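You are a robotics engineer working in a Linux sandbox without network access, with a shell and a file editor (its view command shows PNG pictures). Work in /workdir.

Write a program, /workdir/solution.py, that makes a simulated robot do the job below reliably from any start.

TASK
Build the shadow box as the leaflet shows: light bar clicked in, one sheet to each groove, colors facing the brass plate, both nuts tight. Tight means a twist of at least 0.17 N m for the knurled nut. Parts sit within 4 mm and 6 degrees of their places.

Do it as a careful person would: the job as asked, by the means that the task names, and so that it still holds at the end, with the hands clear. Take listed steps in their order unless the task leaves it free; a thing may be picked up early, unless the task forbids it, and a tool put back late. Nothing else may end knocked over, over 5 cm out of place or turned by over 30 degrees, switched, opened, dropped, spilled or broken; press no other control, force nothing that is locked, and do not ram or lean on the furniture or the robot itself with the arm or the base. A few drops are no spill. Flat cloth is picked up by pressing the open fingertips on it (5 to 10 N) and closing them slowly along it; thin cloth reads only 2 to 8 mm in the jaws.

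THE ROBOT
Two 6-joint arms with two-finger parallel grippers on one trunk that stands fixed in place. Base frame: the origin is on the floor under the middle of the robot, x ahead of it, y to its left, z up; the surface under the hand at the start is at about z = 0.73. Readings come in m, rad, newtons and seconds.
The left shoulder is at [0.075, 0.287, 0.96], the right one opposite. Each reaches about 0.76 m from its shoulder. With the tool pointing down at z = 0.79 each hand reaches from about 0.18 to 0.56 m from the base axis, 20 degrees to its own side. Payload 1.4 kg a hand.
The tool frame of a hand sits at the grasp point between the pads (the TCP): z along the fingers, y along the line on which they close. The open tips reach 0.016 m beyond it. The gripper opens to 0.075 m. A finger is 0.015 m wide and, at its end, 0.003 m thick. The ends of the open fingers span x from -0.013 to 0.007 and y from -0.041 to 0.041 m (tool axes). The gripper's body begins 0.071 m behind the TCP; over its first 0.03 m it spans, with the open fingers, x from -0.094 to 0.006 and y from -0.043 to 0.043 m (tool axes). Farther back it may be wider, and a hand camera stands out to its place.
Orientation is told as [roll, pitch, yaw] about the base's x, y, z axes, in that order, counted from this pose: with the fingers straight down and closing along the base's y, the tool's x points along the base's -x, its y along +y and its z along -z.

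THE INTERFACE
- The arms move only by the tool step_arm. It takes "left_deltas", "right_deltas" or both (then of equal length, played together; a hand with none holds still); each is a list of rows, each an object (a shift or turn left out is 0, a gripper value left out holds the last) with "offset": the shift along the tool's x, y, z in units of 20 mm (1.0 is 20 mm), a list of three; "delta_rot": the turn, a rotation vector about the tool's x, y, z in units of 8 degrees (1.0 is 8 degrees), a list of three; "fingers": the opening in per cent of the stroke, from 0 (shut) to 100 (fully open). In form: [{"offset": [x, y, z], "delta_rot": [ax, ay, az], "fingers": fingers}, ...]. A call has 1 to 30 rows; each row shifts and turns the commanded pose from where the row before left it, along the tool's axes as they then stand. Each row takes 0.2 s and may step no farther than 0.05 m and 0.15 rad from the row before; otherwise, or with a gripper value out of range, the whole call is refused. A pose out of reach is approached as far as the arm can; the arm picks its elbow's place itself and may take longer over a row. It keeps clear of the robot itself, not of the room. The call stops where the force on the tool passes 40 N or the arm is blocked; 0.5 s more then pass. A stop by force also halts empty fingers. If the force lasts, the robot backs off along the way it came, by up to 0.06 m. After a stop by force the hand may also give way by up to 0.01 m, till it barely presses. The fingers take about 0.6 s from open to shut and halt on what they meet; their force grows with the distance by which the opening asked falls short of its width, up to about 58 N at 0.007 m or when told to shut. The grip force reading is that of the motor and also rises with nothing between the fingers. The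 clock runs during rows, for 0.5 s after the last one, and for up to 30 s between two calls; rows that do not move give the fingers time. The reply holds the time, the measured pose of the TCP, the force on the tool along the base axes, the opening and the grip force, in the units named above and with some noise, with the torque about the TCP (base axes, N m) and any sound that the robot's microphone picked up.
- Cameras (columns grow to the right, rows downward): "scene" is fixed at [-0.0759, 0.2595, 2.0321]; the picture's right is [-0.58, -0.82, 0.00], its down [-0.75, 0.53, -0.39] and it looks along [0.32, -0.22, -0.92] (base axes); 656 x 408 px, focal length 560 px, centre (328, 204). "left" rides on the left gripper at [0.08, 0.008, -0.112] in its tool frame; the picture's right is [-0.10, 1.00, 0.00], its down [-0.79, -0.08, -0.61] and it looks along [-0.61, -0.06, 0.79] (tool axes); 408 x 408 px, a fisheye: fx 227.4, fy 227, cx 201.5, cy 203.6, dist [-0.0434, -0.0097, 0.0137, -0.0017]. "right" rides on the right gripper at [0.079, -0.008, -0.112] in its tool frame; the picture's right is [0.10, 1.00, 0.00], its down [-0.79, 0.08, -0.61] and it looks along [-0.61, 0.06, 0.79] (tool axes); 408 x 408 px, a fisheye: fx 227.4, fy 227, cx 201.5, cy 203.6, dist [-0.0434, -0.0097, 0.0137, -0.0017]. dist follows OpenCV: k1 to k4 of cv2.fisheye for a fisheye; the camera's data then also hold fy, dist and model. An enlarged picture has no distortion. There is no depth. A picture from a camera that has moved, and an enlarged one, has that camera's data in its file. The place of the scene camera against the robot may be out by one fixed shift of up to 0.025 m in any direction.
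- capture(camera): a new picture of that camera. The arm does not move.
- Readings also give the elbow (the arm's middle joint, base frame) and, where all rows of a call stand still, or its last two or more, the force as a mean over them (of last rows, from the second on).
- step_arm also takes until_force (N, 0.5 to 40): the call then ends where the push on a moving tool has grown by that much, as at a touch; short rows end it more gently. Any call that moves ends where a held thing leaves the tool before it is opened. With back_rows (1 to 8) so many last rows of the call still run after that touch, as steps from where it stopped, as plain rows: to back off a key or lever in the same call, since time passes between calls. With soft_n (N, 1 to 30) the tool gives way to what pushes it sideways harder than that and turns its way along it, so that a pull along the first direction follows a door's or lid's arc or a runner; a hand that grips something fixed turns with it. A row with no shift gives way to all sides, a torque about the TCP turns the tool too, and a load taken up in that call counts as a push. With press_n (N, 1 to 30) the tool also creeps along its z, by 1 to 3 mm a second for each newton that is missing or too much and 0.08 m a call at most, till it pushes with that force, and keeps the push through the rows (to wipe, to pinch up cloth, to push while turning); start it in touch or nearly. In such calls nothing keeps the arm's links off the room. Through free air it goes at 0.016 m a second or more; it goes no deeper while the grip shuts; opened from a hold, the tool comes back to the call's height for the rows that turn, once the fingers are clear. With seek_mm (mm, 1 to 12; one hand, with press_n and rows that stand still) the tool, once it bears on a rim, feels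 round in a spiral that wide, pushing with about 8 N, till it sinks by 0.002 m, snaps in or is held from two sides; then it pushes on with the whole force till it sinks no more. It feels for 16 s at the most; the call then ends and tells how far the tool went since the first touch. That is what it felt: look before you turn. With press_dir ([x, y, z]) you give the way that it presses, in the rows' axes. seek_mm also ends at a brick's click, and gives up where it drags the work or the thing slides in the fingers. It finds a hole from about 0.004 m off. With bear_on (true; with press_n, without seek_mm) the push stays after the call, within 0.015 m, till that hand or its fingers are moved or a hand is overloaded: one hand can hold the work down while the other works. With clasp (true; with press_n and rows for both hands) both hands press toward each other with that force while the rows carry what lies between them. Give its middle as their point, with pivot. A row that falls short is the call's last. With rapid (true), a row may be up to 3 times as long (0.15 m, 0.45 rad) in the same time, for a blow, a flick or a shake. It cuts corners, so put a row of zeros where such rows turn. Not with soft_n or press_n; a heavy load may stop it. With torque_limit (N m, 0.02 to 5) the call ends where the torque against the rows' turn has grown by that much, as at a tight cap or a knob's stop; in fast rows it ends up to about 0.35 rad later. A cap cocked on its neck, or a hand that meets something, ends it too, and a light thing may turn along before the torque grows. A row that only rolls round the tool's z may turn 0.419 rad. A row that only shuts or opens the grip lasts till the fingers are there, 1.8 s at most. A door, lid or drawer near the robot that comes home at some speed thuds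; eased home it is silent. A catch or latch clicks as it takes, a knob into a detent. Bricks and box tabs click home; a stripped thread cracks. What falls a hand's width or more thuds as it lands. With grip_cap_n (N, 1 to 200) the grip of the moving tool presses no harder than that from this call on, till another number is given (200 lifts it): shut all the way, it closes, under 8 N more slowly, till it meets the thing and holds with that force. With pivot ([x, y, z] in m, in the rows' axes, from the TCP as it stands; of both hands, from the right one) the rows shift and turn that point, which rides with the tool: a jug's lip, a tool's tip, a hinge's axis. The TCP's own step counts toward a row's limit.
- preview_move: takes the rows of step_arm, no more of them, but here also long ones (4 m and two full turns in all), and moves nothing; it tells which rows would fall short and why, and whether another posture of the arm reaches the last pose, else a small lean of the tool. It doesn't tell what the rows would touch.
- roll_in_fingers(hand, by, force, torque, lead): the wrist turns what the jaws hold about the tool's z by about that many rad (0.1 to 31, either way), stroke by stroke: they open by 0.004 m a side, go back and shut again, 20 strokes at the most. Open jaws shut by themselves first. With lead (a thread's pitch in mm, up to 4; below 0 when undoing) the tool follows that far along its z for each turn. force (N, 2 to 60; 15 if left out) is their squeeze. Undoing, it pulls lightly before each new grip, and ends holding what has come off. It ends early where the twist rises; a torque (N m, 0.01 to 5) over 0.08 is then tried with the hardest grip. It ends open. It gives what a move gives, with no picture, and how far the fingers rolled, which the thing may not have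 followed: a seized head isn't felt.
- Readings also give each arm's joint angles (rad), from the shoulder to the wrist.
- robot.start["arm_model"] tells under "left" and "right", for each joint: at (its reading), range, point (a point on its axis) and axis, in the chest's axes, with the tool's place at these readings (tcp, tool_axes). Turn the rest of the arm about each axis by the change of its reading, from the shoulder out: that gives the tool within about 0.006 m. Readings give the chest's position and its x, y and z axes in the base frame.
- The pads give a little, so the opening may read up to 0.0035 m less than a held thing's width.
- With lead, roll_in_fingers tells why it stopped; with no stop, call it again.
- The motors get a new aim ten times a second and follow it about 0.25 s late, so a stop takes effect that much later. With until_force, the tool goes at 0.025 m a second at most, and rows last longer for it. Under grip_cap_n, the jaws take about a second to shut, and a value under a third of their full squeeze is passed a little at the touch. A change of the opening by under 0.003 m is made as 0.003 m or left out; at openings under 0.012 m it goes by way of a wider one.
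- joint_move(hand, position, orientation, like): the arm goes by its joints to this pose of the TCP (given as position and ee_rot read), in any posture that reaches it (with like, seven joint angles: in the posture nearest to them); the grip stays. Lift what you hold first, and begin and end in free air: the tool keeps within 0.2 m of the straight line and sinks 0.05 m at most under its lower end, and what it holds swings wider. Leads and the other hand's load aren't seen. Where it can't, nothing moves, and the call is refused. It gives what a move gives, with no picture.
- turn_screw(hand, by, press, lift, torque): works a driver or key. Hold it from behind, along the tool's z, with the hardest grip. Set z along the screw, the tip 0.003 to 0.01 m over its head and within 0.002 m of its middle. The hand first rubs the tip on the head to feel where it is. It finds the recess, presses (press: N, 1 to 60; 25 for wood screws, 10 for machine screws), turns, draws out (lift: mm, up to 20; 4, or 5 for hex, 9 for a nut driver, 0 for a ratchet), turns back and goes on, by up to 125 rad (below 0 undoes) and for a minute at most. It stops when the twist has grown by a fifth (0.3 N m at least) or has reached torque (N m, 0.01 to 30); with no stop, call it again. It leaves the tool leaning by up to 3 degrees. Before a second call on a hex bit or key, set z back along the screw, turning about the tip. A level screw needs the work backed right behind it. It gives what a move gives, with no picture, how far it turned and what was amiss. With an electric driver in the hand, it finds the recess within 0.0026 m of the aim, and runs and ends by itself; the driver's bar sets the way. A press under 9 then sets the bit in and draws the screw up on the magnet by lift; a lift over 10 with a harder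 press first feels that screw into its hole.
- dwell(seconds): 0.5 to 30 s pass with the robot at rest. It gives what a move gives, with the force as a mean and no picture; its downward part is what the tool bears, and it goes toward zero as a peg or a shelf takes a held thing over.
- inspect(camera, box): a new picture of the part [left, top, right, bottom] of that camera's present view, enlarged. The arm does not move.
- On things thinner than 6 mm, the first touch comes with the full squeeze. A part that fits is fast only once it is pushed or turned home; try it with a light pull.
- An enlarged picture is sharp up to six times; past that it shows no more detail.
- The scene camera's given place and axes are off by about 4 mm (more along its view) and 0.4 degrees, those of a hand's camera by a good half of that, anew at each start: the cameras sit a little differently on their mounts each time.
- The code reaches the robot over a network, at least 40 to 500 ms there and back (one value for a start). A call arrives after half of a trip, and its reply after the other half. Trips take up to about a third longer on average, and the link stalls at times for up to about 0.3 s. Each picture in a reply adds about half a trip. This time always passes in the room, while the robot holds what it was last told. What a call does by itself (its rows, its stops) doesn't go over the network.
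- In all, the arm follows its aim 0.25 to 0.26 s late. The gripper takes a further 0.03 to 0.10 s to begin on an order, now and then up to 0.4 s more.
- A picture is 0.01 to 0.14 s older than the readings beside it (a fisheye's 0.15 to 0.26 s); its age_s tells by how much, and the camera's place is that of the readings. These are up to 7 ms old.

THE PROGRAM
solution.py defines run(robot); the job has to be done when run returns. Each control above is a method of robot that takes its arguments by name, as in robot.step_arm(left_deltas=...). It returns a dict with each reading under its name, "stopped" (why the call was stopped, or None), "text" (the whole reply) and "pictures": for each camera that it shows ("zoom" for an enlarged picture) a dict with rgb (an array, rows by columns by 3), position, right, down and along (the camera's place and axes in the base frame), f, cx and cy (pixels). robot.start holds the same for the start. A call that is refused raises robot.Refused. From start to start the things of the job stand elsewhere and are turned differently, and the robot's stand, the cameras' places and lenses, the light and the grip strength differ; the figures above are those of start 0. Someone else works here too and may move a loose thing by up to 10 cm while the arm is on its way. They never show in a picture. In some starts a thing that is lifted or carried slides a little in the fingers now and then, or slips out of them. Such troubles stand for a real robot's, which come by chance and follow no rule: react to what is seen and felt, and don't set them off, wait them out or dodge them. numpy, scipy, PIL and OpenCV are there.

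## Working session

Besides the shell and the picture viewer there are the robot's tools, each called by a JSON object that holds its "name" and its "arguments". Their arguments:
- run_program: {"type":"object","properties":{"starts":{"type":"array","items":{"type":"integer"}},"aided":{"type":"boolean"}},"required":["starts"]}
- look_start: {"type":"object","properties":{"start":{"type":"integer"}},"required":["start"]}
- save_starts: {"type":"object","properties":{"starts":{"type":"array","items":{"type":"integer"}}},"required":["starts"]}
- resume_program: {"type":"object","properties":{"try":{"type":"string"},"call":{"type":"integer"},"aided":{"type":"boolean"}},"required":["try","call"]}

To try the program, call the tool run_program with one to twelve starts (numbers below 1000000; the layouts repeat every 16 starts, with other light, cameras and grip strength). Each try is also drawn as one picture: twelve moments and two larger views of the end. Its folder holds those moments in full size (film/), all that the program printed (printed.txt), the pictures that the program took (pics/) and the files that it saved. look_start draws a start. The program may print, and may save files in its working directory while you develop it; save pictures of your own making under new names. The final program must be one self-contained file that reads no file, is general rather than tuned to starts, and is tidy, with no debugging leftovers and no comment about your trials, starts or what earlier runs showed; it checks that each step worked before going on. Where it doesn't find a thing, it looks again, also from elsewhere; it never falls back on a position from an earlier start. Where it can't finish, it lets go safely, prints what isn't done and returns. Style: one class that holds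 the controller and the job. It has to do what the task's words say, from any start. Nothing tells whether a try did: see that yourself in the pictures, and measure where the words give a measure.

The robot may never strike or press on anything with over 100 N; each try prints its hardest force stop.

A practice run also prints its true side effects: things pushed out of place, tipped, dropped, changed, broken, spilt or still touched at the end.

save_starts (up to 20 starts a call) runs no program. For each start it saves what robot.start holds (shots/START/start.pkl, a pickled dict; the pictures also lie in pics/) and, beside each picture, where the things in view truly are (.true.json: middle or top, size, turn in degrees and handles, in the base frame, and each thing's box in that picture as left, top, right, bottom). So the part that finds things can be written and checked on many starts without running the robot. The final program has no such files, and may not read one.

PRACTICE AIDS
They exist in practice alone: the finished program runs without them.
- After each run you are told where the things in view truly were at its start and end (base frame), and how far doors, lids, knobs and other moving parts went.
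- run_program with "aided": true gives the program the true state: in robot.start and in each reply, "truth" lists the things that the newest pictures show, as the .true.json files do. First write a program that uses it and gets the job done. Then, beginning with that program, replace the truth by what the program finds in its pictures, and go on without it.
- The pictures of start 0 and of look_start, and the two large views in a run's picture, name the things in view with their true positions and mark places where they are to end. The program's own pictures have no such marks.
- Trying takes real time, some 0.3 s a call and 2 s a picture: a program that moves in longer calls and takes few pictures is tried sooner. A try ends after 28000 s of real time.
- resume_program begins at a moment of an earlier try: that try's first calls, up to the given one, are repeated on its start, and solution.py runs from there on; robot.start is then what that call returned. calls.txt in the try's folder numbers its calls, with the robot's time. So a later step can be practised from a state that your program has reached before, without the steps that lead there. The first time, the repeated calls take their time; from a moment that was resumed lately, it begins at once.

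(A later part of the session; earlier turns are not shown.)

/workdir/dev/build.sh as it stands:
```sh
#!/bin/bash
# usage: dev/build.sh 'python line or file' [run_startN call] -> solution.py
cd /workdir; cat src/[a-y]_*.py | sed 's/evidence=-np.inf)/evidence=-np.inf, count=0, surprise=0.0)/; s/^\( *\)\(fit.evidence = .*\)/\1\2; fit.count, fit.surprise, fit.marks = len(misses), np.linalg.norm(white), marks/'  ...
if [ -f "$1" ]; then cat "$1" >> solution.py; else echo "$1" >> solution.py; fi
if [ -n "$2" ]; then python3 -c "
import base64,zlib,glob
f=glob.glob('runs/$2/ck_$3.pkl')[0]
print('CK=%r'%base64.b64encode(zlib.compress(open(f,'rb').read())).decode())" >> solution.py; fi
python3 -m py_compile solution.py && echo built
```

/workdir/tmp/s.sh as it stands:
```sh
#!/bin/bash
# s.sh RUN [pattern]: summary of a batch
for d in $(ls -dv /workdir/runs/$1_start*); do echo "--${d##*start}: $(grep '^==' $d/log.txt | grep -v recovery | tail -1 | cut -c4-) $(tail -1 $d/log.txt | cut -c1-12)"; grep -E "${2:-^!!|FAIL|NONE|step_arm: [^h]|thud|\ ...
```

{"name": "run_program", "arguments": {"starts": [138,139,140,141,142,143], "aided": true}}

```text
start 138: the program ran to its end; ended at 499 s after 393 calls; force stops 0; side effects: none; picture: runs/087_start138/film.png
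truly, at the start (base frame, m): shadow box plinth middle [0.48, -0.045, 0.813], turned 77.0 degrees; grooved side middle [0.385, 0.145, 0.801], turned -90.0 degrees; grooved side middle [0.535, 0.145, 0.801], turned -90.0 degrees; rabbit paper-cut middle [0.462, 0.278, 0.791], turned -90.0 degrees; cat paper-cut middle [0.586, 0.278, 0.791], turned -90.0 degrees; squirrel paper-cut middle [0.338, 0.278, 0.791], turned -90.0 degrees; fir paper-cut middle [0.524, 0.278, 0.791], turned -90.0 degrees; moon paper-cut middle [0.399, 0.278, 0.791], turned -90.0 degrees; front pane middle [0.539, -0.35, 0.791], turned -90.0 degrees; back board middle [0.589, -0.35, 0.791], turned -90.0 degrees; shadow box lid middle [0.377, -0.35, 0.753], turned -90.0 degrees; light bar middle [0.484, -0.35, 0.744], turned -90.0 degrees; knurled nut middle [0.559, -0.242, 0.742], turned -30.0 degrees; knurled nut middle [0.484, -0.451, 0.742], turned 90.0 degrees; paper-cut tray middle [0.46, 0.24, 0.742], turned -90.0 degrees; woodwork tray middle [0.46, -0.35, 0.742], turned -90.0 degrees
truly, at the end (base frame, m): shadow box plinth middle [0.33, -0.031, 0.813], turned -90.0 degrees; grooved side middle [0.385, 0.145, 0.801], turned -90.0 degrees; grooved side middle [0.33, -0.109, 0.805], turned 90.0 degrees; rabbit paper-cut middle [0.462, 0.278, 0.791], turned -90.0 degrees; cat paper-cut middle [0.586, 0.278, 0.791], turned -90.0 degrees; squirrel paper-cut middle [0.338, 0.278, 0.791], turned -90.0 degrees; fir paper-cut middle [0.524, 0.278, 0.791], turned -90.0 degrees; moon paper-cut middle [0.399, 0.278, 0.791], turned -90.0 degrees; front pane middle [0.504, -0.352, 0.791], turned -90.0 degrees; back board middle [0.554, -0.352, 0.791], turned -90.0 degrees; shadow box lid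 middle [0.341, -0.351, 0.753], turned -90.0 degrees; light bar middle [0.365, -0.031, 0.762], turned -90.0 degrees; knurled nut middle [0.524, -0.244, 0.742], turned -30.0 degrees; knurled nut middle [0.448, -0.453, 0.742], turned 90.0 degrees; woodwork tray middle [0.424, -0.352, 0.742], turned -90.0 degrees; paper-cut tray middle [0.46, 0.24, 0.742], turned -90.0 degrees
Setback: the right arm has stopped: out of reach.
The shadow box is built.

start 139: the program ran to its end; ended at 484 s after 344 calls; force stops 0; side effects: none; picture: runs/087_start139/film.png
truly, at the start (base frame, m): shadow box plinth middle [0.46, 0.08, 0.813], turned -168.0 degrees; grooved side middle [0.381, 0.257, 0.801], turned -90.0 degrees; grooved side middle [0.531, 0.258, 0.801], turned -90.0 degrees; rabbit paper-cut middle [0.457, 0.39, 0.791], turned -90.0 degrees; cat paper-cut middle [0.582, 0.391, 0.791], turned -90.0 degrees; squirrel paper-cut middle [0.334, 0.39, 0.791], turned -90.0 degrees; fir paper-cut middle [0.519, 0.391, 0.791], turned -90.0 degrees; moon paper-cut middle [0.395, 0.39, 0.791], turned -90.0 degrees; front pane middle [0.539, -0.25, 0.791], turned -90.0 degrees; back board middle [0.589, -0.25, 0.791], turned -90.0 degrees; shadow box lid middle [0.377, -0.25, 0.753], turned -90.0 degrees; light bar middle [0.484, -0.25, 0.744], turned -90.0 degrees; knurled nut middle [0.467, -0.145, 0.742], turned 157.0 degrees; knurled nut middle [0.513, -0.355, 0.742], turned 90.0 degrees; woodwork tray middle [0.46, -0.25, 0.742], turned -90.0 degrees; paper-cut tray middle [0.456, 0.352, 0.742], turned -90.0 degrees
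truly, at the end (base frame, m): shadow box plinth middle [0.326, 0.031, 0.813], turned -88.0 degrees; grooved side middle [0.381, 0.257, 0.801], turned -90.0 degrees; grooved side middle [0.329, -0.046, 0.805], turned 92.0 degrees; rabbit paper-cut middle [0.457, 0.39, 0.791], turned -90.0 degrees; cat paper-cut middle [0.582, 0.391, 0.791], turned -90.0 degrees; squirrel paper-cut middle [0.334, 0.39, 0.791], turned -90.0 degrees; fir paper-cut middle [0.519, 0.391, 0.791], turned -90.0 degrees; moon paper-cut middle [0.395, 0.39, 0.791], turned -90.0 degrees; front pane middle [0.5, -0.247, 0.791], turned -90.0 degrees; back board middle [0.55, -0.247, 0.791], turned -90.0 degrees; shadow box lid middle [0.338, -0.248, 0.753], turned -90.0 degrees; light bar middle [0.361, 0.033, 0.762], turned -88.0 degrees; knurled nut middle [0.427, -0.143, 0.742], turned 157.0 degrees; knurled nut middle [0.475, -0.352, 0.742], turned 90.0 degrees; woodwork tray middle [0.421, -0.248, 0.742], turned -90.0 degrees; paper-cut tray middle [0.456, 0.352, 0.742], turned -90.0 degrees
Setback: the right arm has stopped: out of reach.
The shadow box is built.

start 140: the program ran to its end; ended at 347 s after 225 calls; force stops 0; side effects: none; picture: runs/087_start140/film.png
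truly, at the start (base frame, m): shadow box plinth middle [0.488, -0.068, 0.813], turned 166.0 degrees; grooved side middle [0.435, 0.145, 0.801], turned -90.0 degrees; grooved side middle [0.585, 0.145, 0.801], turned -90.0 degrees; rabbit paper-cut middle [0.512, 0.278, 0.791], turned -90.0 degrees; cat paper-cut middle [0.636, 0.278, 0.791], turned -90.0 degrees; squirrel paper-cut middle [0.388, 0.278, 0.791], turned -90.0 degrees; fir paper-cut middle [0.574, 0.278, 0.791], turned -90.0 degrees; moon paper-cut middle [0.449, 0.278, 0.791], turned -90.0 degrees; front pane middle [0.589, -0.35, 0.791], turned -90.0 degrees; back board middle [0.639, -0.35, 0.791], turned -90.0 degrees; shadow box lid middle [0.427, -0.35, 0.753], turned -90.0 degrees; light bar middle [0.534, -0.35, 0.744], turned -90.0 degrees; knurled nut middle [0.534, -0.249, 0.742], turned 90.0 degrees; knurled nut middle [0.608, -0.455, 0.742], turned 126.0 degrees; woodwork tray middle [0.51, -0.35, 0.742], turned -90.0 degrees; paper-cut tray middle [0.51, 0.24, 0.742], turned -90.0 degrees
truly, at the end (base frame, m): shadow box plinth middle [0.379, -0.033, 0.813], turned -90.0 degrees; grooved side middle [0.435, 0.145, 0.801], turned -90.0 degrees; grooved side middle [0.379, -0.111, 0.805], turned 90.0 degrees; rabbit paper-cut middle [0.512, 0.278, 0.791], turned -90.0 degrees; cat paper-cut middle [0.636, 0.278, 0.791], turned -90.0 degrees; squirrel paper-cut middle [0.388, 0.278, 0.791], turned -90.0 degrees; fir paper-cut middle [0.574, 0.278, 0.791], turned -90.0 degrees; moon paper-cut middle [0.449, 0.278, 0.791], turned -90.0 degrees; front pane middle [0.485, -0.35, 0.791], turned -89.0 degrees; back board middle [0.535, -0.349, 0.791], turned -89.0 degrees; shadow box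 lid middle [0.326, -0.351, 0.753], turned -89.0 degrees; light bar middle [0.414, -0.033, 0.762], turned 90.0 degrees; knurled nut middle [0.433, -0.249, 0.742], turned 91.0 degrees; knurled nut middle [0.509, -0.455, 0.742], turned 126.0 degrees; woodwork tray middle [0.41, -0.351, 0.742], turned -89.0 degrees; paper-cut tray middle [0.51, 0.24, 0.742], turned -90.0 degrees
Setback: the right arm has stopped: out of reach.
The shadow box is built.

start 141: the program ran to its end; ended at 358 s after 266 calls; force stops 0; side effects: none; picture: runs/087_start141/film.png
truly, at the start (base frame, m): shadow box plinth middle [0.424, -0.09, 0.813], turned -104.0 degrees; grooved side middle [0.335, 0.095, 0.801], turned -90.0 degrees; grooved side middle [0.485, 0.095, 0.801], turned -90.0 degrees; rabbit paper-cut middle [0.412, 0.228, 0.791], turned -90.0 degrees; cat paper-cut middle [0.536, 0.228, 0.791], turned -90.0 degrees; squirrel paper-cut middle [0.288, 0.228, 0.791], turned -90.0 degrees; fir paper-cut middle [0.474, 0.228, 0.791], turned -90.0 degrees; moon paper-cut middle [0.349, 0.228, 0.791], turned -90.0 degrees; front pane middle [0.489, -0.4, 0.791], turned -90.0 degrees; back board middle [0.539, -0.4, 0.791], turned -90.0 degrees; shadow box lid middle [0.327, -0.4, 0.753], turned -90.0 degrees; light bar middle [0.434, -0.4, 0.744], turned -90.0 degrees; knurled nut middle [0.43, -0.289, 0.742], turned 80.0 degrees; knurled nut middle [0.456, -0.489, 0.742], turned 117.0 degrees; paper-cut tray middle [0.41, 0.19, 0.742], turned -90.0 degrees; woodwork tray middle [0.41, -0.4, 0.742], turned -90.0 degrees
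truly, at the end (base frame, m): shadow box plinth middle [0.291, -0.08, 0.813], turned -91.0 degrees; grooved side middle [0.335, 0.095, 0.801], turned -90.0 degrees; grooved side middle [0.29, -0.158, 0.805], turned 89.0 degrees; rabbit paper-cut middle [0.412, 0.228, 0.791], turned -90.0 degrees; cat paper-cut middle [0.536, 0.228, 0.791], turned -90.0 degrees; squirrel paper-cut middle [0.288, 0.228, 0.791], turned -90.0 degrees; fir paper-cut middle [0.474, 0.228, 0.791], turned -90.0 degrees; moon paper-cut middle [0.349, 0.228, 0.791], turned -90.0 degrees; front pane middle [0.489, -0.4, 0.791], turned -90.0 degrees; back board middle [0.539, -0.4, 0.791], turned -90.0 degrees; shadow box lid middle [0.327, -0.4, 0.753], turned -90.0 degrees; light bar middle [0.326, -0.081, 0.762], turned -91.0 degrees; knurled nut middle [0.43, -0.289, 0.742], turned 80.0 degrees; knurled nut middle [0.456, -0.489, 0.742], turned 117.0 degrees; woodwork tray middle [0.41, -0.4, 0.742], turned -90.0 degrees; shadow box leaflet middle [0.692, -0.103, 0.863], turned -90.0 degrees
Setback: the right arm has stopped: out of reach.
The shadow box is built.

start 142: the program ran to its end; ended at 313 s after 199 calls; force stops 0; side effects: none; picture: runs/087_start142/film.png
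truly, at the start (base frame, m): shadow box plinth middle [0.379, -0.006, 0.813], turned 175.0 degrees; grooved side middle [0.284, 0.189, 0.801], turned -89.0 degrees; grooved side middle [0.434, 0.192, 0.801], turned -89.0 degrees; rabbit paper-cut middle [0.359, 0.323, 0.791], turned -89.0 degrees; cat paper-cut middle [0.483, 0.326, 0.791], turned -89.0 degrees; squirrel paper-cut middle [0.235, 0.32, 0.791], turned -89.0 degrees; fir paper-cut middle [0.421, 0.324, 0.791], turned -89.0 degrees; moon paper-cut middle [0.296, 0.322, 0.791], turned -89.0 degrees; front pane middle [0.433, -0.289, 0.791], turned -90.0 degrees; back board middle [0.483, -0.289, 0.791], turned -90.0 degrees; shadow box lid middle [0.271, -0.289, 0.753], turned -90.0 degrees; light bar middle [0.378, -0.289, 0.744], turned -90.0 degrees; knurled nut middle [0.43, -0.178, 0.742], turned 145.0 degrees; knurled nut middle [0.378, -0.39, 0.742], turned 90.0 degrees; woodwork tray middle [0.354, -0.289, 0.742], turned -90.0 degrees; paper-cut tray middle [0.357, 0.285, 0.742], turned -89.0 degrees
truly, at the end (base frame, m): shadow box plinth middle [0.29, 0.0, 0.813], turned -91.0 degrees; grooved side middle [0.284, 0.189, 0.801], turned -89.0 degrees; grooved side middle [0.289, -0.078, 0.805], turned 89.0 degrees; rabbit paper-cut middle [0.359, 0.323, 0.791], turned -89.0 degrees; cat paper-cut middle [0.483, 0.326, 0.791], turned -89.0 degrees; squirrel paper-cut middle [0.235, 0.32, 0.791], turned -89.0 degrees; fir paper-cut middle [0.421, 0.324, 0.791], turned -89.0 degrees; moon paper-cut middle [0.296, 0.322, 0.791], turned -89.0 degrees; front pane middle [0.433, -0.289, 0.791], turned -90.0 degrees; back board middle [0.483, -0.289, 0.791], turned -90.0 degrees; shadow box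 lid middle [0.271, -0.289, 0.753], turned -90.0 degrees; light bar middle [0.325, -0.001, 0.762], turned -91.0 degrees; knurled nut middle [0.43, -0.178, 0.742], turned 145.0 degrees; knurled nut middle [0.378, -0.39, 0.742], turned 90.0 degrees; woodwork tray middle [0.354, -0.289, 0.742], turned -90.0 degrees; paper-cut tray middle [0.357, 0.285, 0.742], turned -89.0 degrees
Setback: the right arm has stopped: out of reach.
The shadow box is built.

start 143: the program ran to its end; ended at 361 s after 202 calls; force stops 0; side effects: none; picture: runs/087_start143/film.png
truly, at the start (base frame, m): shadow box plinth middle [0.366, -0.026, 0.813], turned -83.0 degrees; grooved side middle [0.285, 0.195, 0.801], turned -90.0 degrees; grooved side middle [0.435, 0.195, 0.801], turned -90.0 degrees; rabbit paper-cut middle [0.362, 0.328, 0.791], turned -90.0 degrees; cat paper-cut middle [0.486, 0.328, 0.791], turned -90.0 degrees; squirrel paper-cut middle [0.238, 0.328, 0.791], turned -90.0 degrees; fir paper-cut middle [0.424, 0.328, 0.791], turned -90.0 degrees; moon paper-cut middle [0.299, 0.328, 0.791], turned -90.0 degrees; front pane middle [0.434, -0.296, 0.791], turned -89.0 degrees; back board middle [0.484, -0.295, 0.791], turned -89.0 degrees; shadow box lid middle [0.271, -0.298, 0.753], turned -89.0 degrees; light bar middle [0.378, -0.297, 0.744], turned -89.0 degrees; knurled nut middle [0.395, -0.194, 0.742], turned 5.0 degrees; knurled nut middle [0.38, -0.398, 0.742], turned 91.0 degrees; woodwork tray middle [0.354, -0.297, 0.742], turned -89.0 degrees; paper-cut tray middle [0.36, 0.29, 0.742], turned -90.0 degrees
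truly, at the end (base frame, m): shadow box plinth middle [0.277, -0.001, 0.813], turned -92.0 degrees; grooved side middle [0.285, 0.195, 0.801], turned -90.0 degrees; grooved side middle [0.275, -0.079, 0.805], turned 88.0 degrees; rabbit paper-cut middle [0.362, 0.328, 0.791], turned -90.0 degrees; cat paper-cut middle [0.486, 0.328, 0.791], turned -90.0 degrees; squirrel paper-cut middle [0.238, 0.328, 0.791], turned -90.0 degrees; fir paper-cut middle [0.424, 0.328, 0.791], turned -90.0 degrees; moon paper-cut middle [0.299, 0.328, 0.791], turned -90.0 degrees; front pane middle [0.434, -0.296, 0.791], turned -89.0 degrees; back board middle [0.484, -0.295, 0.791], turned -89.0 degrees; shadow box lid middle [0.271, -0.298, 0.753], turned -89.0 degrees; light bar middle [0.312, -0.002, 0.762], turned -91.0 degrees; knurled nut middle [0.395, -0.194, 0.742], turned 5.0 degrees; knurled nut middle [0.38, -0.398, 0.742], turned 91.0 degrees; woodwork tray middle [0.354, -0.297, 0.742], turned -89.0 degrees; paper-cut tray middle [0.36, 0.29, 0.742], turned -90.0 degrees
Setback: the right arm has stopped: out of reach.
The shadow box is built.
```

```bash
cd /workdir && N=14 W=150 tmp/s.sh 087 '^!!|DROPPED|pick|forced|truth.*side.* [0-9]{2,3}\]$'; grep -h "see.*right side \[[^;]*$" runs/087_start1{38,39,40}/log.txt | sed 's/  */ /g' | cut -c1-170 | head -40
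```

```text
--138: set in the right side: checkpoint 393 t=498 cpu=85 end t=498
forced {'right side': [0, 3]}
 pick berth right plinth False
 pick[4] right plinth at [470. -51. 730.] 74 0.09 0.78 ev 152
 pick berth left paper tray False
 pick[26] left paper tray at [450. 237. 730.] -90 0.13 0.49 0.21 0.39 0.71 ev 215
 pick berth right wood tray False
 pick[29] right wood tray at [443. -356. 730.] -90 0.21 0.90 ev 192
 pick berth right lid False
 pick[32] right lid at [361. -357. 735.] 90 0.10 0.76 ev 71
 pick berth right light bar False
 pick[47] right light bar at [468. -356. 735.] 90 0.63 0.51 0.24 0.27 0.24 0.25 0.31 0.00 0.19 0.05 0.26 0.00 0.63 0.75 0.17 ev 80
 pick berth right right nut False
 pick[51] right right nut at [469. -457. 735.] 120 0.06 0.79 0.23 ev 40
 pick berth right left nut False
--139: set in the right side: checkpoint 344 t=484 cpu=66 end t=484
forced {'right side': [0, 3]}
 pick berth right plinth False
 pick[4] right plinth at [452. 78. 730.] -169 0.04 0.82 ev 149
 pick berth left paper tray False
 pick[23] left paper tray at [458. 349. 730.] -92 0.21 0.79 ev 326
 pick berth right wood tray False
 pick[26] right wood tray at [455. -256. 730.] -92 0.19 0.76 ev 130
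 pick berth right lid False
 pick[29] right lid at [371. -251. 735.] 88 0.36 0.77 ev 71
 pick berth right light bar False
 pick[31] right light bar at [478. -254. 735.] -91 0.79 ev 97
 pick berth right right nut False
 pick[34] right right nut at [504. -360. 735.] -44 0.07 0.64 0.00 0.00 0.06 0.00 0.00 0.00 0.00 0.00 0.00 0.17 0.00 0.00 ev 22
 pick berth right left nut False
--140: set in the right side: checkpoint 225 t=347 cpu=31 end t=347
forced {'right side': [0, 6]}
 pick berth right plinth False
 pick[4] right plinth at [493. -84. 730.] -19 0.09 0.73 ev 111
 pick berth left paper tray False
 pick[24] left paper tray at [514. 239. 730.] -90 0.12 0.61 0.77 ev 244
 pick berth right wood tray False
 pick[27] right wood tray at [513. -355. 730.] -90 0.16 0.78 ev 103
 pick berth right lid False
 pick[31] right lid at [430. -357. 735.] 90 0.15 0.64 0.92 ev 87
 pick berth right light bar False
 pick[33] right light bar at [538. -356. 735.] -90 0.77 ev 91
 pick berth right right nut False
 pick[36] right right nut at [537. -256. 735.] 32 0.08 0.77 0.15 ev 36
 pick berth right left nut False
--141: set in the right side: checkpoint 266 t=358 cpu=60 end t=358
forced {'right side': [0, 5]}
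 pick berth right plinth False
 pick[4] right plinth at [427. -99. 730.] -107 0.14 0.76 ev 149
 pick berth left paper tray False
 pick[23] left paper tray at [406. 195. 730.] -89 0.15 0.72 ev 180
 pick berth right wood tray False
 pick[26] right wood tray at [409. -399. 730.] -89 0.15 0.86 ev 234
 pick berth right lid False
 pick[29] right lid at [325. -401. 735.] 91 0.20 0.82 ev 90
 pick berth right light bar False
 pick[31] right light bar at [432. -399. 735.] -89 0.83 ev 103
 pick berth right right nut False
 pick[34] right right nut at [454. -488. 735.] 100 0.08 0.71 0.23 ev 26
 pick berth right left nut False
--142: set in the right side: checkpoint 199 t=313 cpu=32 end t=313
forced {'right side': [0, 3]}
 pick berth right plinth False
 pick[3] right plinth at [372. -6. 730.] 177 0.86 ev 161
 pick berth left paper tray False
 pick[22] left paper tray at [351. 292. 730.] -88 0.38 0.81 ev 298
 pick berth right wood tray False
 pick[25] right wood tray at [354. -287. 730.] -89 0.50 0.82 ev 159
 pick berth right lid False
 pick[28] right lid at [265. -286. 735.] 91 0.25 0.74 ev 73
 pick berth right light bar False
 pick[35] right light bar at [372. -284. 735.] -89 0.69 0.30 0.34 0.26 0.24 0.73 0.22 ev 75
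 pick berth right right nut False
 pick[39] right right nut at [373. -385. 735.] 88 0.07 0.79 0.19 ev 31
 pick berth right left nut False
--143: set in the right side: checkpoint 202 t=361 cpu=28 end t=361
forced {'right side': [0, 6]}
 pick berth right plinth False
 pick[4] right plinth at [384. -31. 730.] -83 0.11 0.82 ev 132
 pick berth left paper tray False
 pick[23] left paper tray at [364. 298. 730.] -88 0.47 0.73 ev 230
 pick berth right wood tray False
 pick[26] right wood tray at [365. -294. 730.] -87 0.57 0.91 ev 192
 pick berth right lid False
 pick[29] right lid at [283. -297. 735.] 93 0.26 0.81 ev 83
 pick berth right light bar False
 pick[31] right light bar at [390. -292. 735.] 93 0.88 ev 118
 pick berth right right nut False
 pick[34] right right nut at [394. -393. 735.] 56 0.07 0.76 0.20 ev 37
 pick berth right left nut False
 see[115] left q0.71/0.64 n251 s1.6 right side [ 8.5 -0.5 -1.2] [ 0.07 -0.25 0.01] 
 see[116] left q0.68/0.68 n218 s0.4 right side [ 0.5 0. -0.3] [ 0.06 -0.01 0.05] 
 see[117] left q0.66/0.66/0.66/0.65/0.38/0.66/0.66/0.34/0.43/0.38/0.30/0.36/0.45 n283 s0.7 right side [-0.5 0.2 0.5] [ 0.15 0.23 -0.17] 
 see[119] right q0.64/0.61 n188 s0.5 right side [-0.3 -1. -0.4] [0.04 0.01 0.32] 
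 see[120] right q0.63/0.58 n217 s0.2 right side [-0.2 0.1 -0.1] [ 0.02 0.01 -0.01] 
 see[194] right q0.56/0.67/0.66/0.13/0.42 n248 s1.3 right side [ 2.6 -1.5 0.3] [ 0.03 -0.65 0.36] 
 see[195] right q0.58/0.55/0.48/0.48/0.22 n198 s0.5 right side [ 0.5 0. -0.1] [ 0.02 0. -0.01] 
 see[196] right q0.65/0.65/0.66/0.65/0.50/0.65/0.64/0.66/0.62/0.52/0.34/0.49/0.33 n246 s0.6 right side [ 0.5 -0. 0.1] [-0.11 -0.12 -0.03] 
 see[79] left q0.81 n221 s1.3 right side [ 3.5 0.8 -1.5] [-0.02 0.1 -0.03] 
 see[80] left q0.86 n223 s1.1 right side [-0.1 0.2 0.6] [ 0.03 -0.04 0.04] 
 see[81] left q0.77 n262 s0.3 right side [-0.2 0.6 0.1] [0.23 0.1 0. ] 
 see[83] right q0.56/0.57 n249 s0.9 right side [ 3.7 -1.6 0.4] [-0.02 -0.02 0.2 ] 
 see[84] right q0.56/0.56 n201 s0.4 right side [-0.4 -0.2 0.2] [-0.04 0. 0.03] 
 see[155] left q0.80 n223 s0.4 right side [ 0.1 -0.9 0.7] [-0.14 0.02 0.18] 
 see[156] left q0.78 n204 s1.3 right side [-1.2 -0.5 0.1] [ 0.01 -0. 0.12] 
 see[157] left q0.65/0.65/0.71 n257 s1.3 right side [ 1.8 0.3 -0.3] [ 0.06 -0.65 0.35] 
 see[159] right q0.64/0.65/0.65/0.17/0.20 n197 s0.2 right side [-2.2 -0.4 -0. ] [-0.04 -0.03 0.16] 
 see[160] right q0.58/0.61/0.58/0.22/0.25 n202 s1.5 right side [-2.6 0.8 0.2] [-0.04 -0.02 -0.32] 
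 see[161] right q0.58/0.58/0.58/0.58/0.57/0.58/0.57/0.57/0.55/0.41/0.31/0.29/0.26 n201 s1.7 right side [-0.1 0.3 -0.2] [-0.06 0.12 -0.1 ] 
 see[63] left q0.65/0.68 n311 s1.7 right side [ 2.6 -1.9 0.6] [-0.35 0.22 -0.16] 
 see[64] left q0.72/0.70 n234 s0.9 right side [-0.1 -0.6 -0.1] [-0.06 0.06 -0.09] 
 see[65] left q0.83 n236 s2.1 right side [-0. 3.3 -0.8] [0.75 0.04 0.31] 
 see[67] right q0.58/0.59 n251 s0.7 right side [ 1.1 -0.9 0.1] [-0.02 -0.05 0.06] 
 see[68] right q0.62/0.62 n255 s0.6 right side [-0.2 0.2 0.2] [-0.03 -0.03 -0.01] 
 see[71] right q0.66/0.67/0.60/0.18/0.19 n202 s0.5 right side [ 1.1 -1.6 -0.1] [-0. -0.03 0.26] 
 see[72] right q0.64/0.65/0.62/0.65/0.11 n201 s0.1 right side [-0.3 0.2 0.3] [-0.03 -0.02 0.04] 
 see[73] right q0.66/0.66/0.66/0.66/0.46/0.66/0.65/0.54/0.40/0.50/0.33/0.41/0.32 n252 s0.7 right side [ 0.4 0.5 -0. ] [-0.01 -0.17 -0.09] 
```

```bash
cd /workdir && for s in 138 139 140 141 142 143; do echo "--$s"; sed -n '/DROPPED/,$p' runs/087_start$s/log.txt | grep -E "DROPPED|truth.*side|pick.*side|^!!|front" | sed 's/  */ /g' | cut -c1-110 | head -14; done
```

```text
--138
 #281 DROPPED
!! right side: the right arm has stopped: out of reach @fit_side>take_to>take>rise>glide>play>play
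 truth#282 grooved side [331 -35 823 179 0]
 ?? model off: moon [72. 4. 0.] plinth [12. 8. -0.] right nut [13. 5. -0.] front pane [-35. 4. 0.] right side 
 pick berth right right side False [121] q0.05 first 0.05 n907 [122] q0.21 first 0.21 n477
 pick[177] right right side NONE 0.33 -0.09 0.19 -0.15 0.17 0.04 0.14 -1.04 0.22 0.08 0.44 0.19 0.00 0.07 -0.4
 pick berth right right side True [192] q0.00 first 0.00 n0 [193] q0.73 first 0.78 n983
 truth#371 grooved side [331 -34 873 179 0]
 truth#373 grooved side [ 331 -110 857 90 1]
 truth#378 grooved side [ 330 -110 834 90 0]
 truth#381 grooved side [ 329 -109 827 89 2]
 truth#382 grooved side [ 330 -109 816 90 0]
 truth#383 grooved side [ 330 -109 809 90 0]
--139
 #218 DROPPED
!! right side: the right arm has stopped: out of reach @fit_side>take_to>take>rise>glide>play>play
 ?? model off: back board [58. 8. 0.] rabbit [-123. 3. 0.] squirrel [-122. 2. 0.] front pane [-42. 8. 0.] cat 
 pick berth left right side False [85] q0.09 first 0.09 n1017 [86] q0.40 first 0.40 n494
 pick[88] left right side at [315. 31. 755.] -179 0.70 0.01 0.21 -0.11 0.24 0.28 0.07 -0.85 -0.86 -0.42 0.03 0
 truth#304 grooved side [ 323 35 870 -178 1]
 truth#311 grooved side [ 331 32 823 -178 1]
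 truth#322 grooved side [ 331 34 872 -178 1]
 truth#324 grooved side [329 -47 857 92 0]
 truth#329 grooved side [328 -47 831 92 0]
 truth#333 grooved side [329 -47 816 92 1]
 truth#334 grooved side [329 -47 808 92 0]
--140
 #183 DROPPED
!! right side: the right arm has stopped: out of reach @fit_side>take_to>take>rise>glide>play>play
 ?? model off: squirrel [-125. 2. 0.] moon [60. 2. 0.] cat [61. 1. 0.] rabbit [-125. 1. 0.] right side [ -5. 6
 pick berth right right side True [69] q0.06 first 0.06 n912 [70] q0.60 first 0.60 n441
 truth#202 grooved side [ 381 -113 857 90 1]
 truth#208 grooved side [ 380 -112 832 89 1]
 truth#211 grooved side [ 376 -111 826 90 2]
 truth#213 grooved side [ 378 -111 815 90 0]
 truth#214 grooved side [ 378 -111 808 90 0]
--141
 #156 DROPPED
!! right side: the right arm has stopped: out of reach @fit_side>take_to>take>rise>glide>play>play
 ?? model off: moon [68. -4. 0.] back board [53. -2. 0.] front pane [-47. -2. 0.] right side [ 4. 1. -48.] fir
 pick berth right right side False [56] q0.08 first 0.08 n962 [57] q0.53 first 0.53 n526
 pick[59] right right side at [288. -81. 756.] 179 0.74 -0.06 0.23 -0.13 0.41 -0.75 0.20 0.14 -0.95 -0.43 0.01
 truth#242 grooved side [288 -79 823 179 4]
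 truth#244 grooved side [289 -78 871 179 4]
 truth#246 grooved side [ 286 -157 859 89 2]
 truth#251 grooved side [ 291 -160 831 89 1]
 truth#255 grooved side [ 290 -158 815 89 0]
 truth#257 grooved side [ 290 -158 805 89 0]
--142
 #158 DROPPED
!! right side: the right arm has stopped: out of reach @fit_side>take_to>take>rise>glide>play>play
 ?? model off: squirrel [-114. -9. 0.] right side [ 8. -3. -49.] fir [134. -4. 0.] cat [72. -5. 0.] back board
 pick berth left right side True [61] q0.06 first 0.06 n885 [62] q0.78 first 0.81 n455
 truth#176 grooved side [293 1 823 179 0]
 truth#177 grooved side [296 2 872 179 0]
 truth#179 grooved side [289 -78 858 89 0]
 truth#184 grooved side [289 -79 831 89 0]
 truth#188 grooved side [289 -79 815 89 0]
 truth#189 grooved side [289 -78 809 89 0]
--143
 #161 DROPPED
!! right side: the right arm has stopped: out of reach @fit_side>take_to>take>rise>glide>play>play
 ?? model off: moon [61. -4. 0.] rabbit [-123. -11. 0.] squirrel [-124. -7. 0.] cat [62. -9. 0.] back board [4
 pick berth left right side True [56] q0.06 first 0.06 n945 [57] q0.67 first 0.67 n498
 truth#180 grooved side [282 1 872 178 0]
 truth#182 grooved side [278 -80 860 89 1]
 truth#187 grooved side [277 -81 831 88 1]
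 truth#191 grooved side [275 -79 814 88 0]
 truth#193 grooved side [275 -79 805 88 0]
```

```bash
cd /workdir && dev/build.sh '' && timeout 300 python3 tmp/dry.py 3 | tail -3; cat src/[a-y]_*.py > solution.py && cp solution.py tmp/final_088.py && rm -rf tmp/src_088 && cp -r src tmp/src_088 && python3 -m py_compile solution.py && awk 'length>100' solution.py | wc -l && wc -l solution.py && diff tmp/final_079.py solution.py
```

```text
built
3: rows 2941 55s
0
2229 solution.py
600a601,603
> SLIP = spread(7, 0.2, 5, 0.5, 4, 3)
> 
> 
911c914
<         A load may also have swung in the fingers, and the bar may be a lamp off, as they repeat.
---
>         A load may also have slid or swung in the fingers, and the bar may be a lamp off.
921,923c924,930
<         for swing, way in product((7, 14, 21, 28), both(DEG)):
<             if strays and part.parent in HANDS and best.first < SURE:
<                 best = or_better(strays[:1], swivel(TIP, Y * swing * way) @ part.pose)
---
>         if strays and part.parent in HANDS:
>             slips = [part.pose @ spot(z=-depth * MM) for depth in (12, 24)]
>             slips += [swivel(TIP, Y * swing * way) @ part.pose
>                       for swing, way in product((7, 14, 21, 28), both(DEG))]
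>             for pose in slips:
>                 if best.first < SURE:
>                     best = or_better(strays[:1], pose)
1195,1196c1202,1203
<         side = HANDS[hand]
<         self.travel(hand, frame((0.21, 0.44 * side, 1.02), pointing(40 * DEG * side, 10 * DEG)))
---
>         side, (height, tilt) = HANDS[hand], (1.055, 15) if self.load(hand) else (1.02, 10)
>         self.travel(hand, frame((0.21, 0.44 * side, height), pointing(40 * DEG * side, tilt * DEG)))
1521c1528
<         slant = 8 * MM * (name in self.toppled - LOOSE.keys())
---
>         slant = (6 * MM + form.width) * (name in self.toppled - LOOSE.keys())
1609a1617,1618
>             if part.form is SIDE:
>                 self.look(hand, name, strays=[(name, SLIP)])
1630c1639,1642
<         """Picks a toppled part up with whichever hand and grasp get round it."""
---
>         """Picks a toppled part up with whichever hand and grasp get round it.
> 
>         The fingers may meet a plate aslant, and then reach the farther over its edge.
>         """
1634,1644c1646,1659
<         jaws = TIP - 2 * MM * Z + np.outer(np.linspace(-0.5, 0.5, 7) * gap, Y)
<         for hand in HANDS:
<             plans = [(cost + abs(lean) / 20, grasp, grasp @ swivel(0.75 * TIP, X * lean * DEG))
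<                      for cost, grasp in proper[hand] + [(1.5, grasp) for grasp in makeshift]
<                      for lean in ([0] if name in LOOSE else range(-40, 41, 10))]
<             pinched = self.taken(np.array([carry(here @ plan[2], jaws) for plan in plans]), name)
<             options = [(cost + 10 * other.any(), [here @ pose, here @ pose @ spot(z=-0.035)])
<                        for (cost, _, pose), other in zip(plans, pinched)]
<             number, cost = self.best_pose(hand, options, gap - 4 * MM, [name])
<             choices.append((cost, hand, *plans[number][1:]))
<         cost, hand, grasp, pose = min(choices, key=lambda choice: choice[0])
---
>         for hand, lean in product(HANDS, [0] if name in LOOSE else range(-40, 41, 10)):
>             depth = self.parts[name].form.width * np.sin(lean * DEG)
>             slant = swivel(0.75 * TIP, X * lean * DEG) @ spot(0, depth / 2, abs(depth))
>             opening = gap + 1.3 * abs(depth)
>             jaws = TIP - 2 * MM * Z + np.outer(np.linspace(-0.5, 0.5, 7) * opening, Y)
>             plans = proper[hand] + [(1.5, grasp) for grasp in makeshift]
>             poses = [here @ grasp @ slant for _, grasp in plans]
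>             pinched = self.taken(np.array([carry(pose, jaws) for pose in poses]), name)
>             options = [(cost + 10 * other.any(), [pose, pose @ spot(z=-0.035)])
>                        for (cost, _), pose, other in zip(plans, poses, pinched)]
>             number, cost = self.best_pose(hand, options, opening - 4 * MM, [name])
>             grasp = plans[number][1]
>             choices.append((cost + abs(lean) / 20, hand, grasp, grasp @ slant, opening))
>         cost, hand, grasp, pose, opening = min(choices, key=lambda choice: choice[0])
1647c1662
<         self.take_hold(hand, name, pose, gap, -pose[:3, 2])
---
>         self.take_hold(hand, name, pose, opening, -pose[:3, 2])
1821c1836
<         self.sight(name, spread(7, 0.2, 5, 0.5, 4, 3))
---
>         self.sight(name, SLIP)
2178c2193
<         for count in range(5):
---
>         for count in range(8):
```

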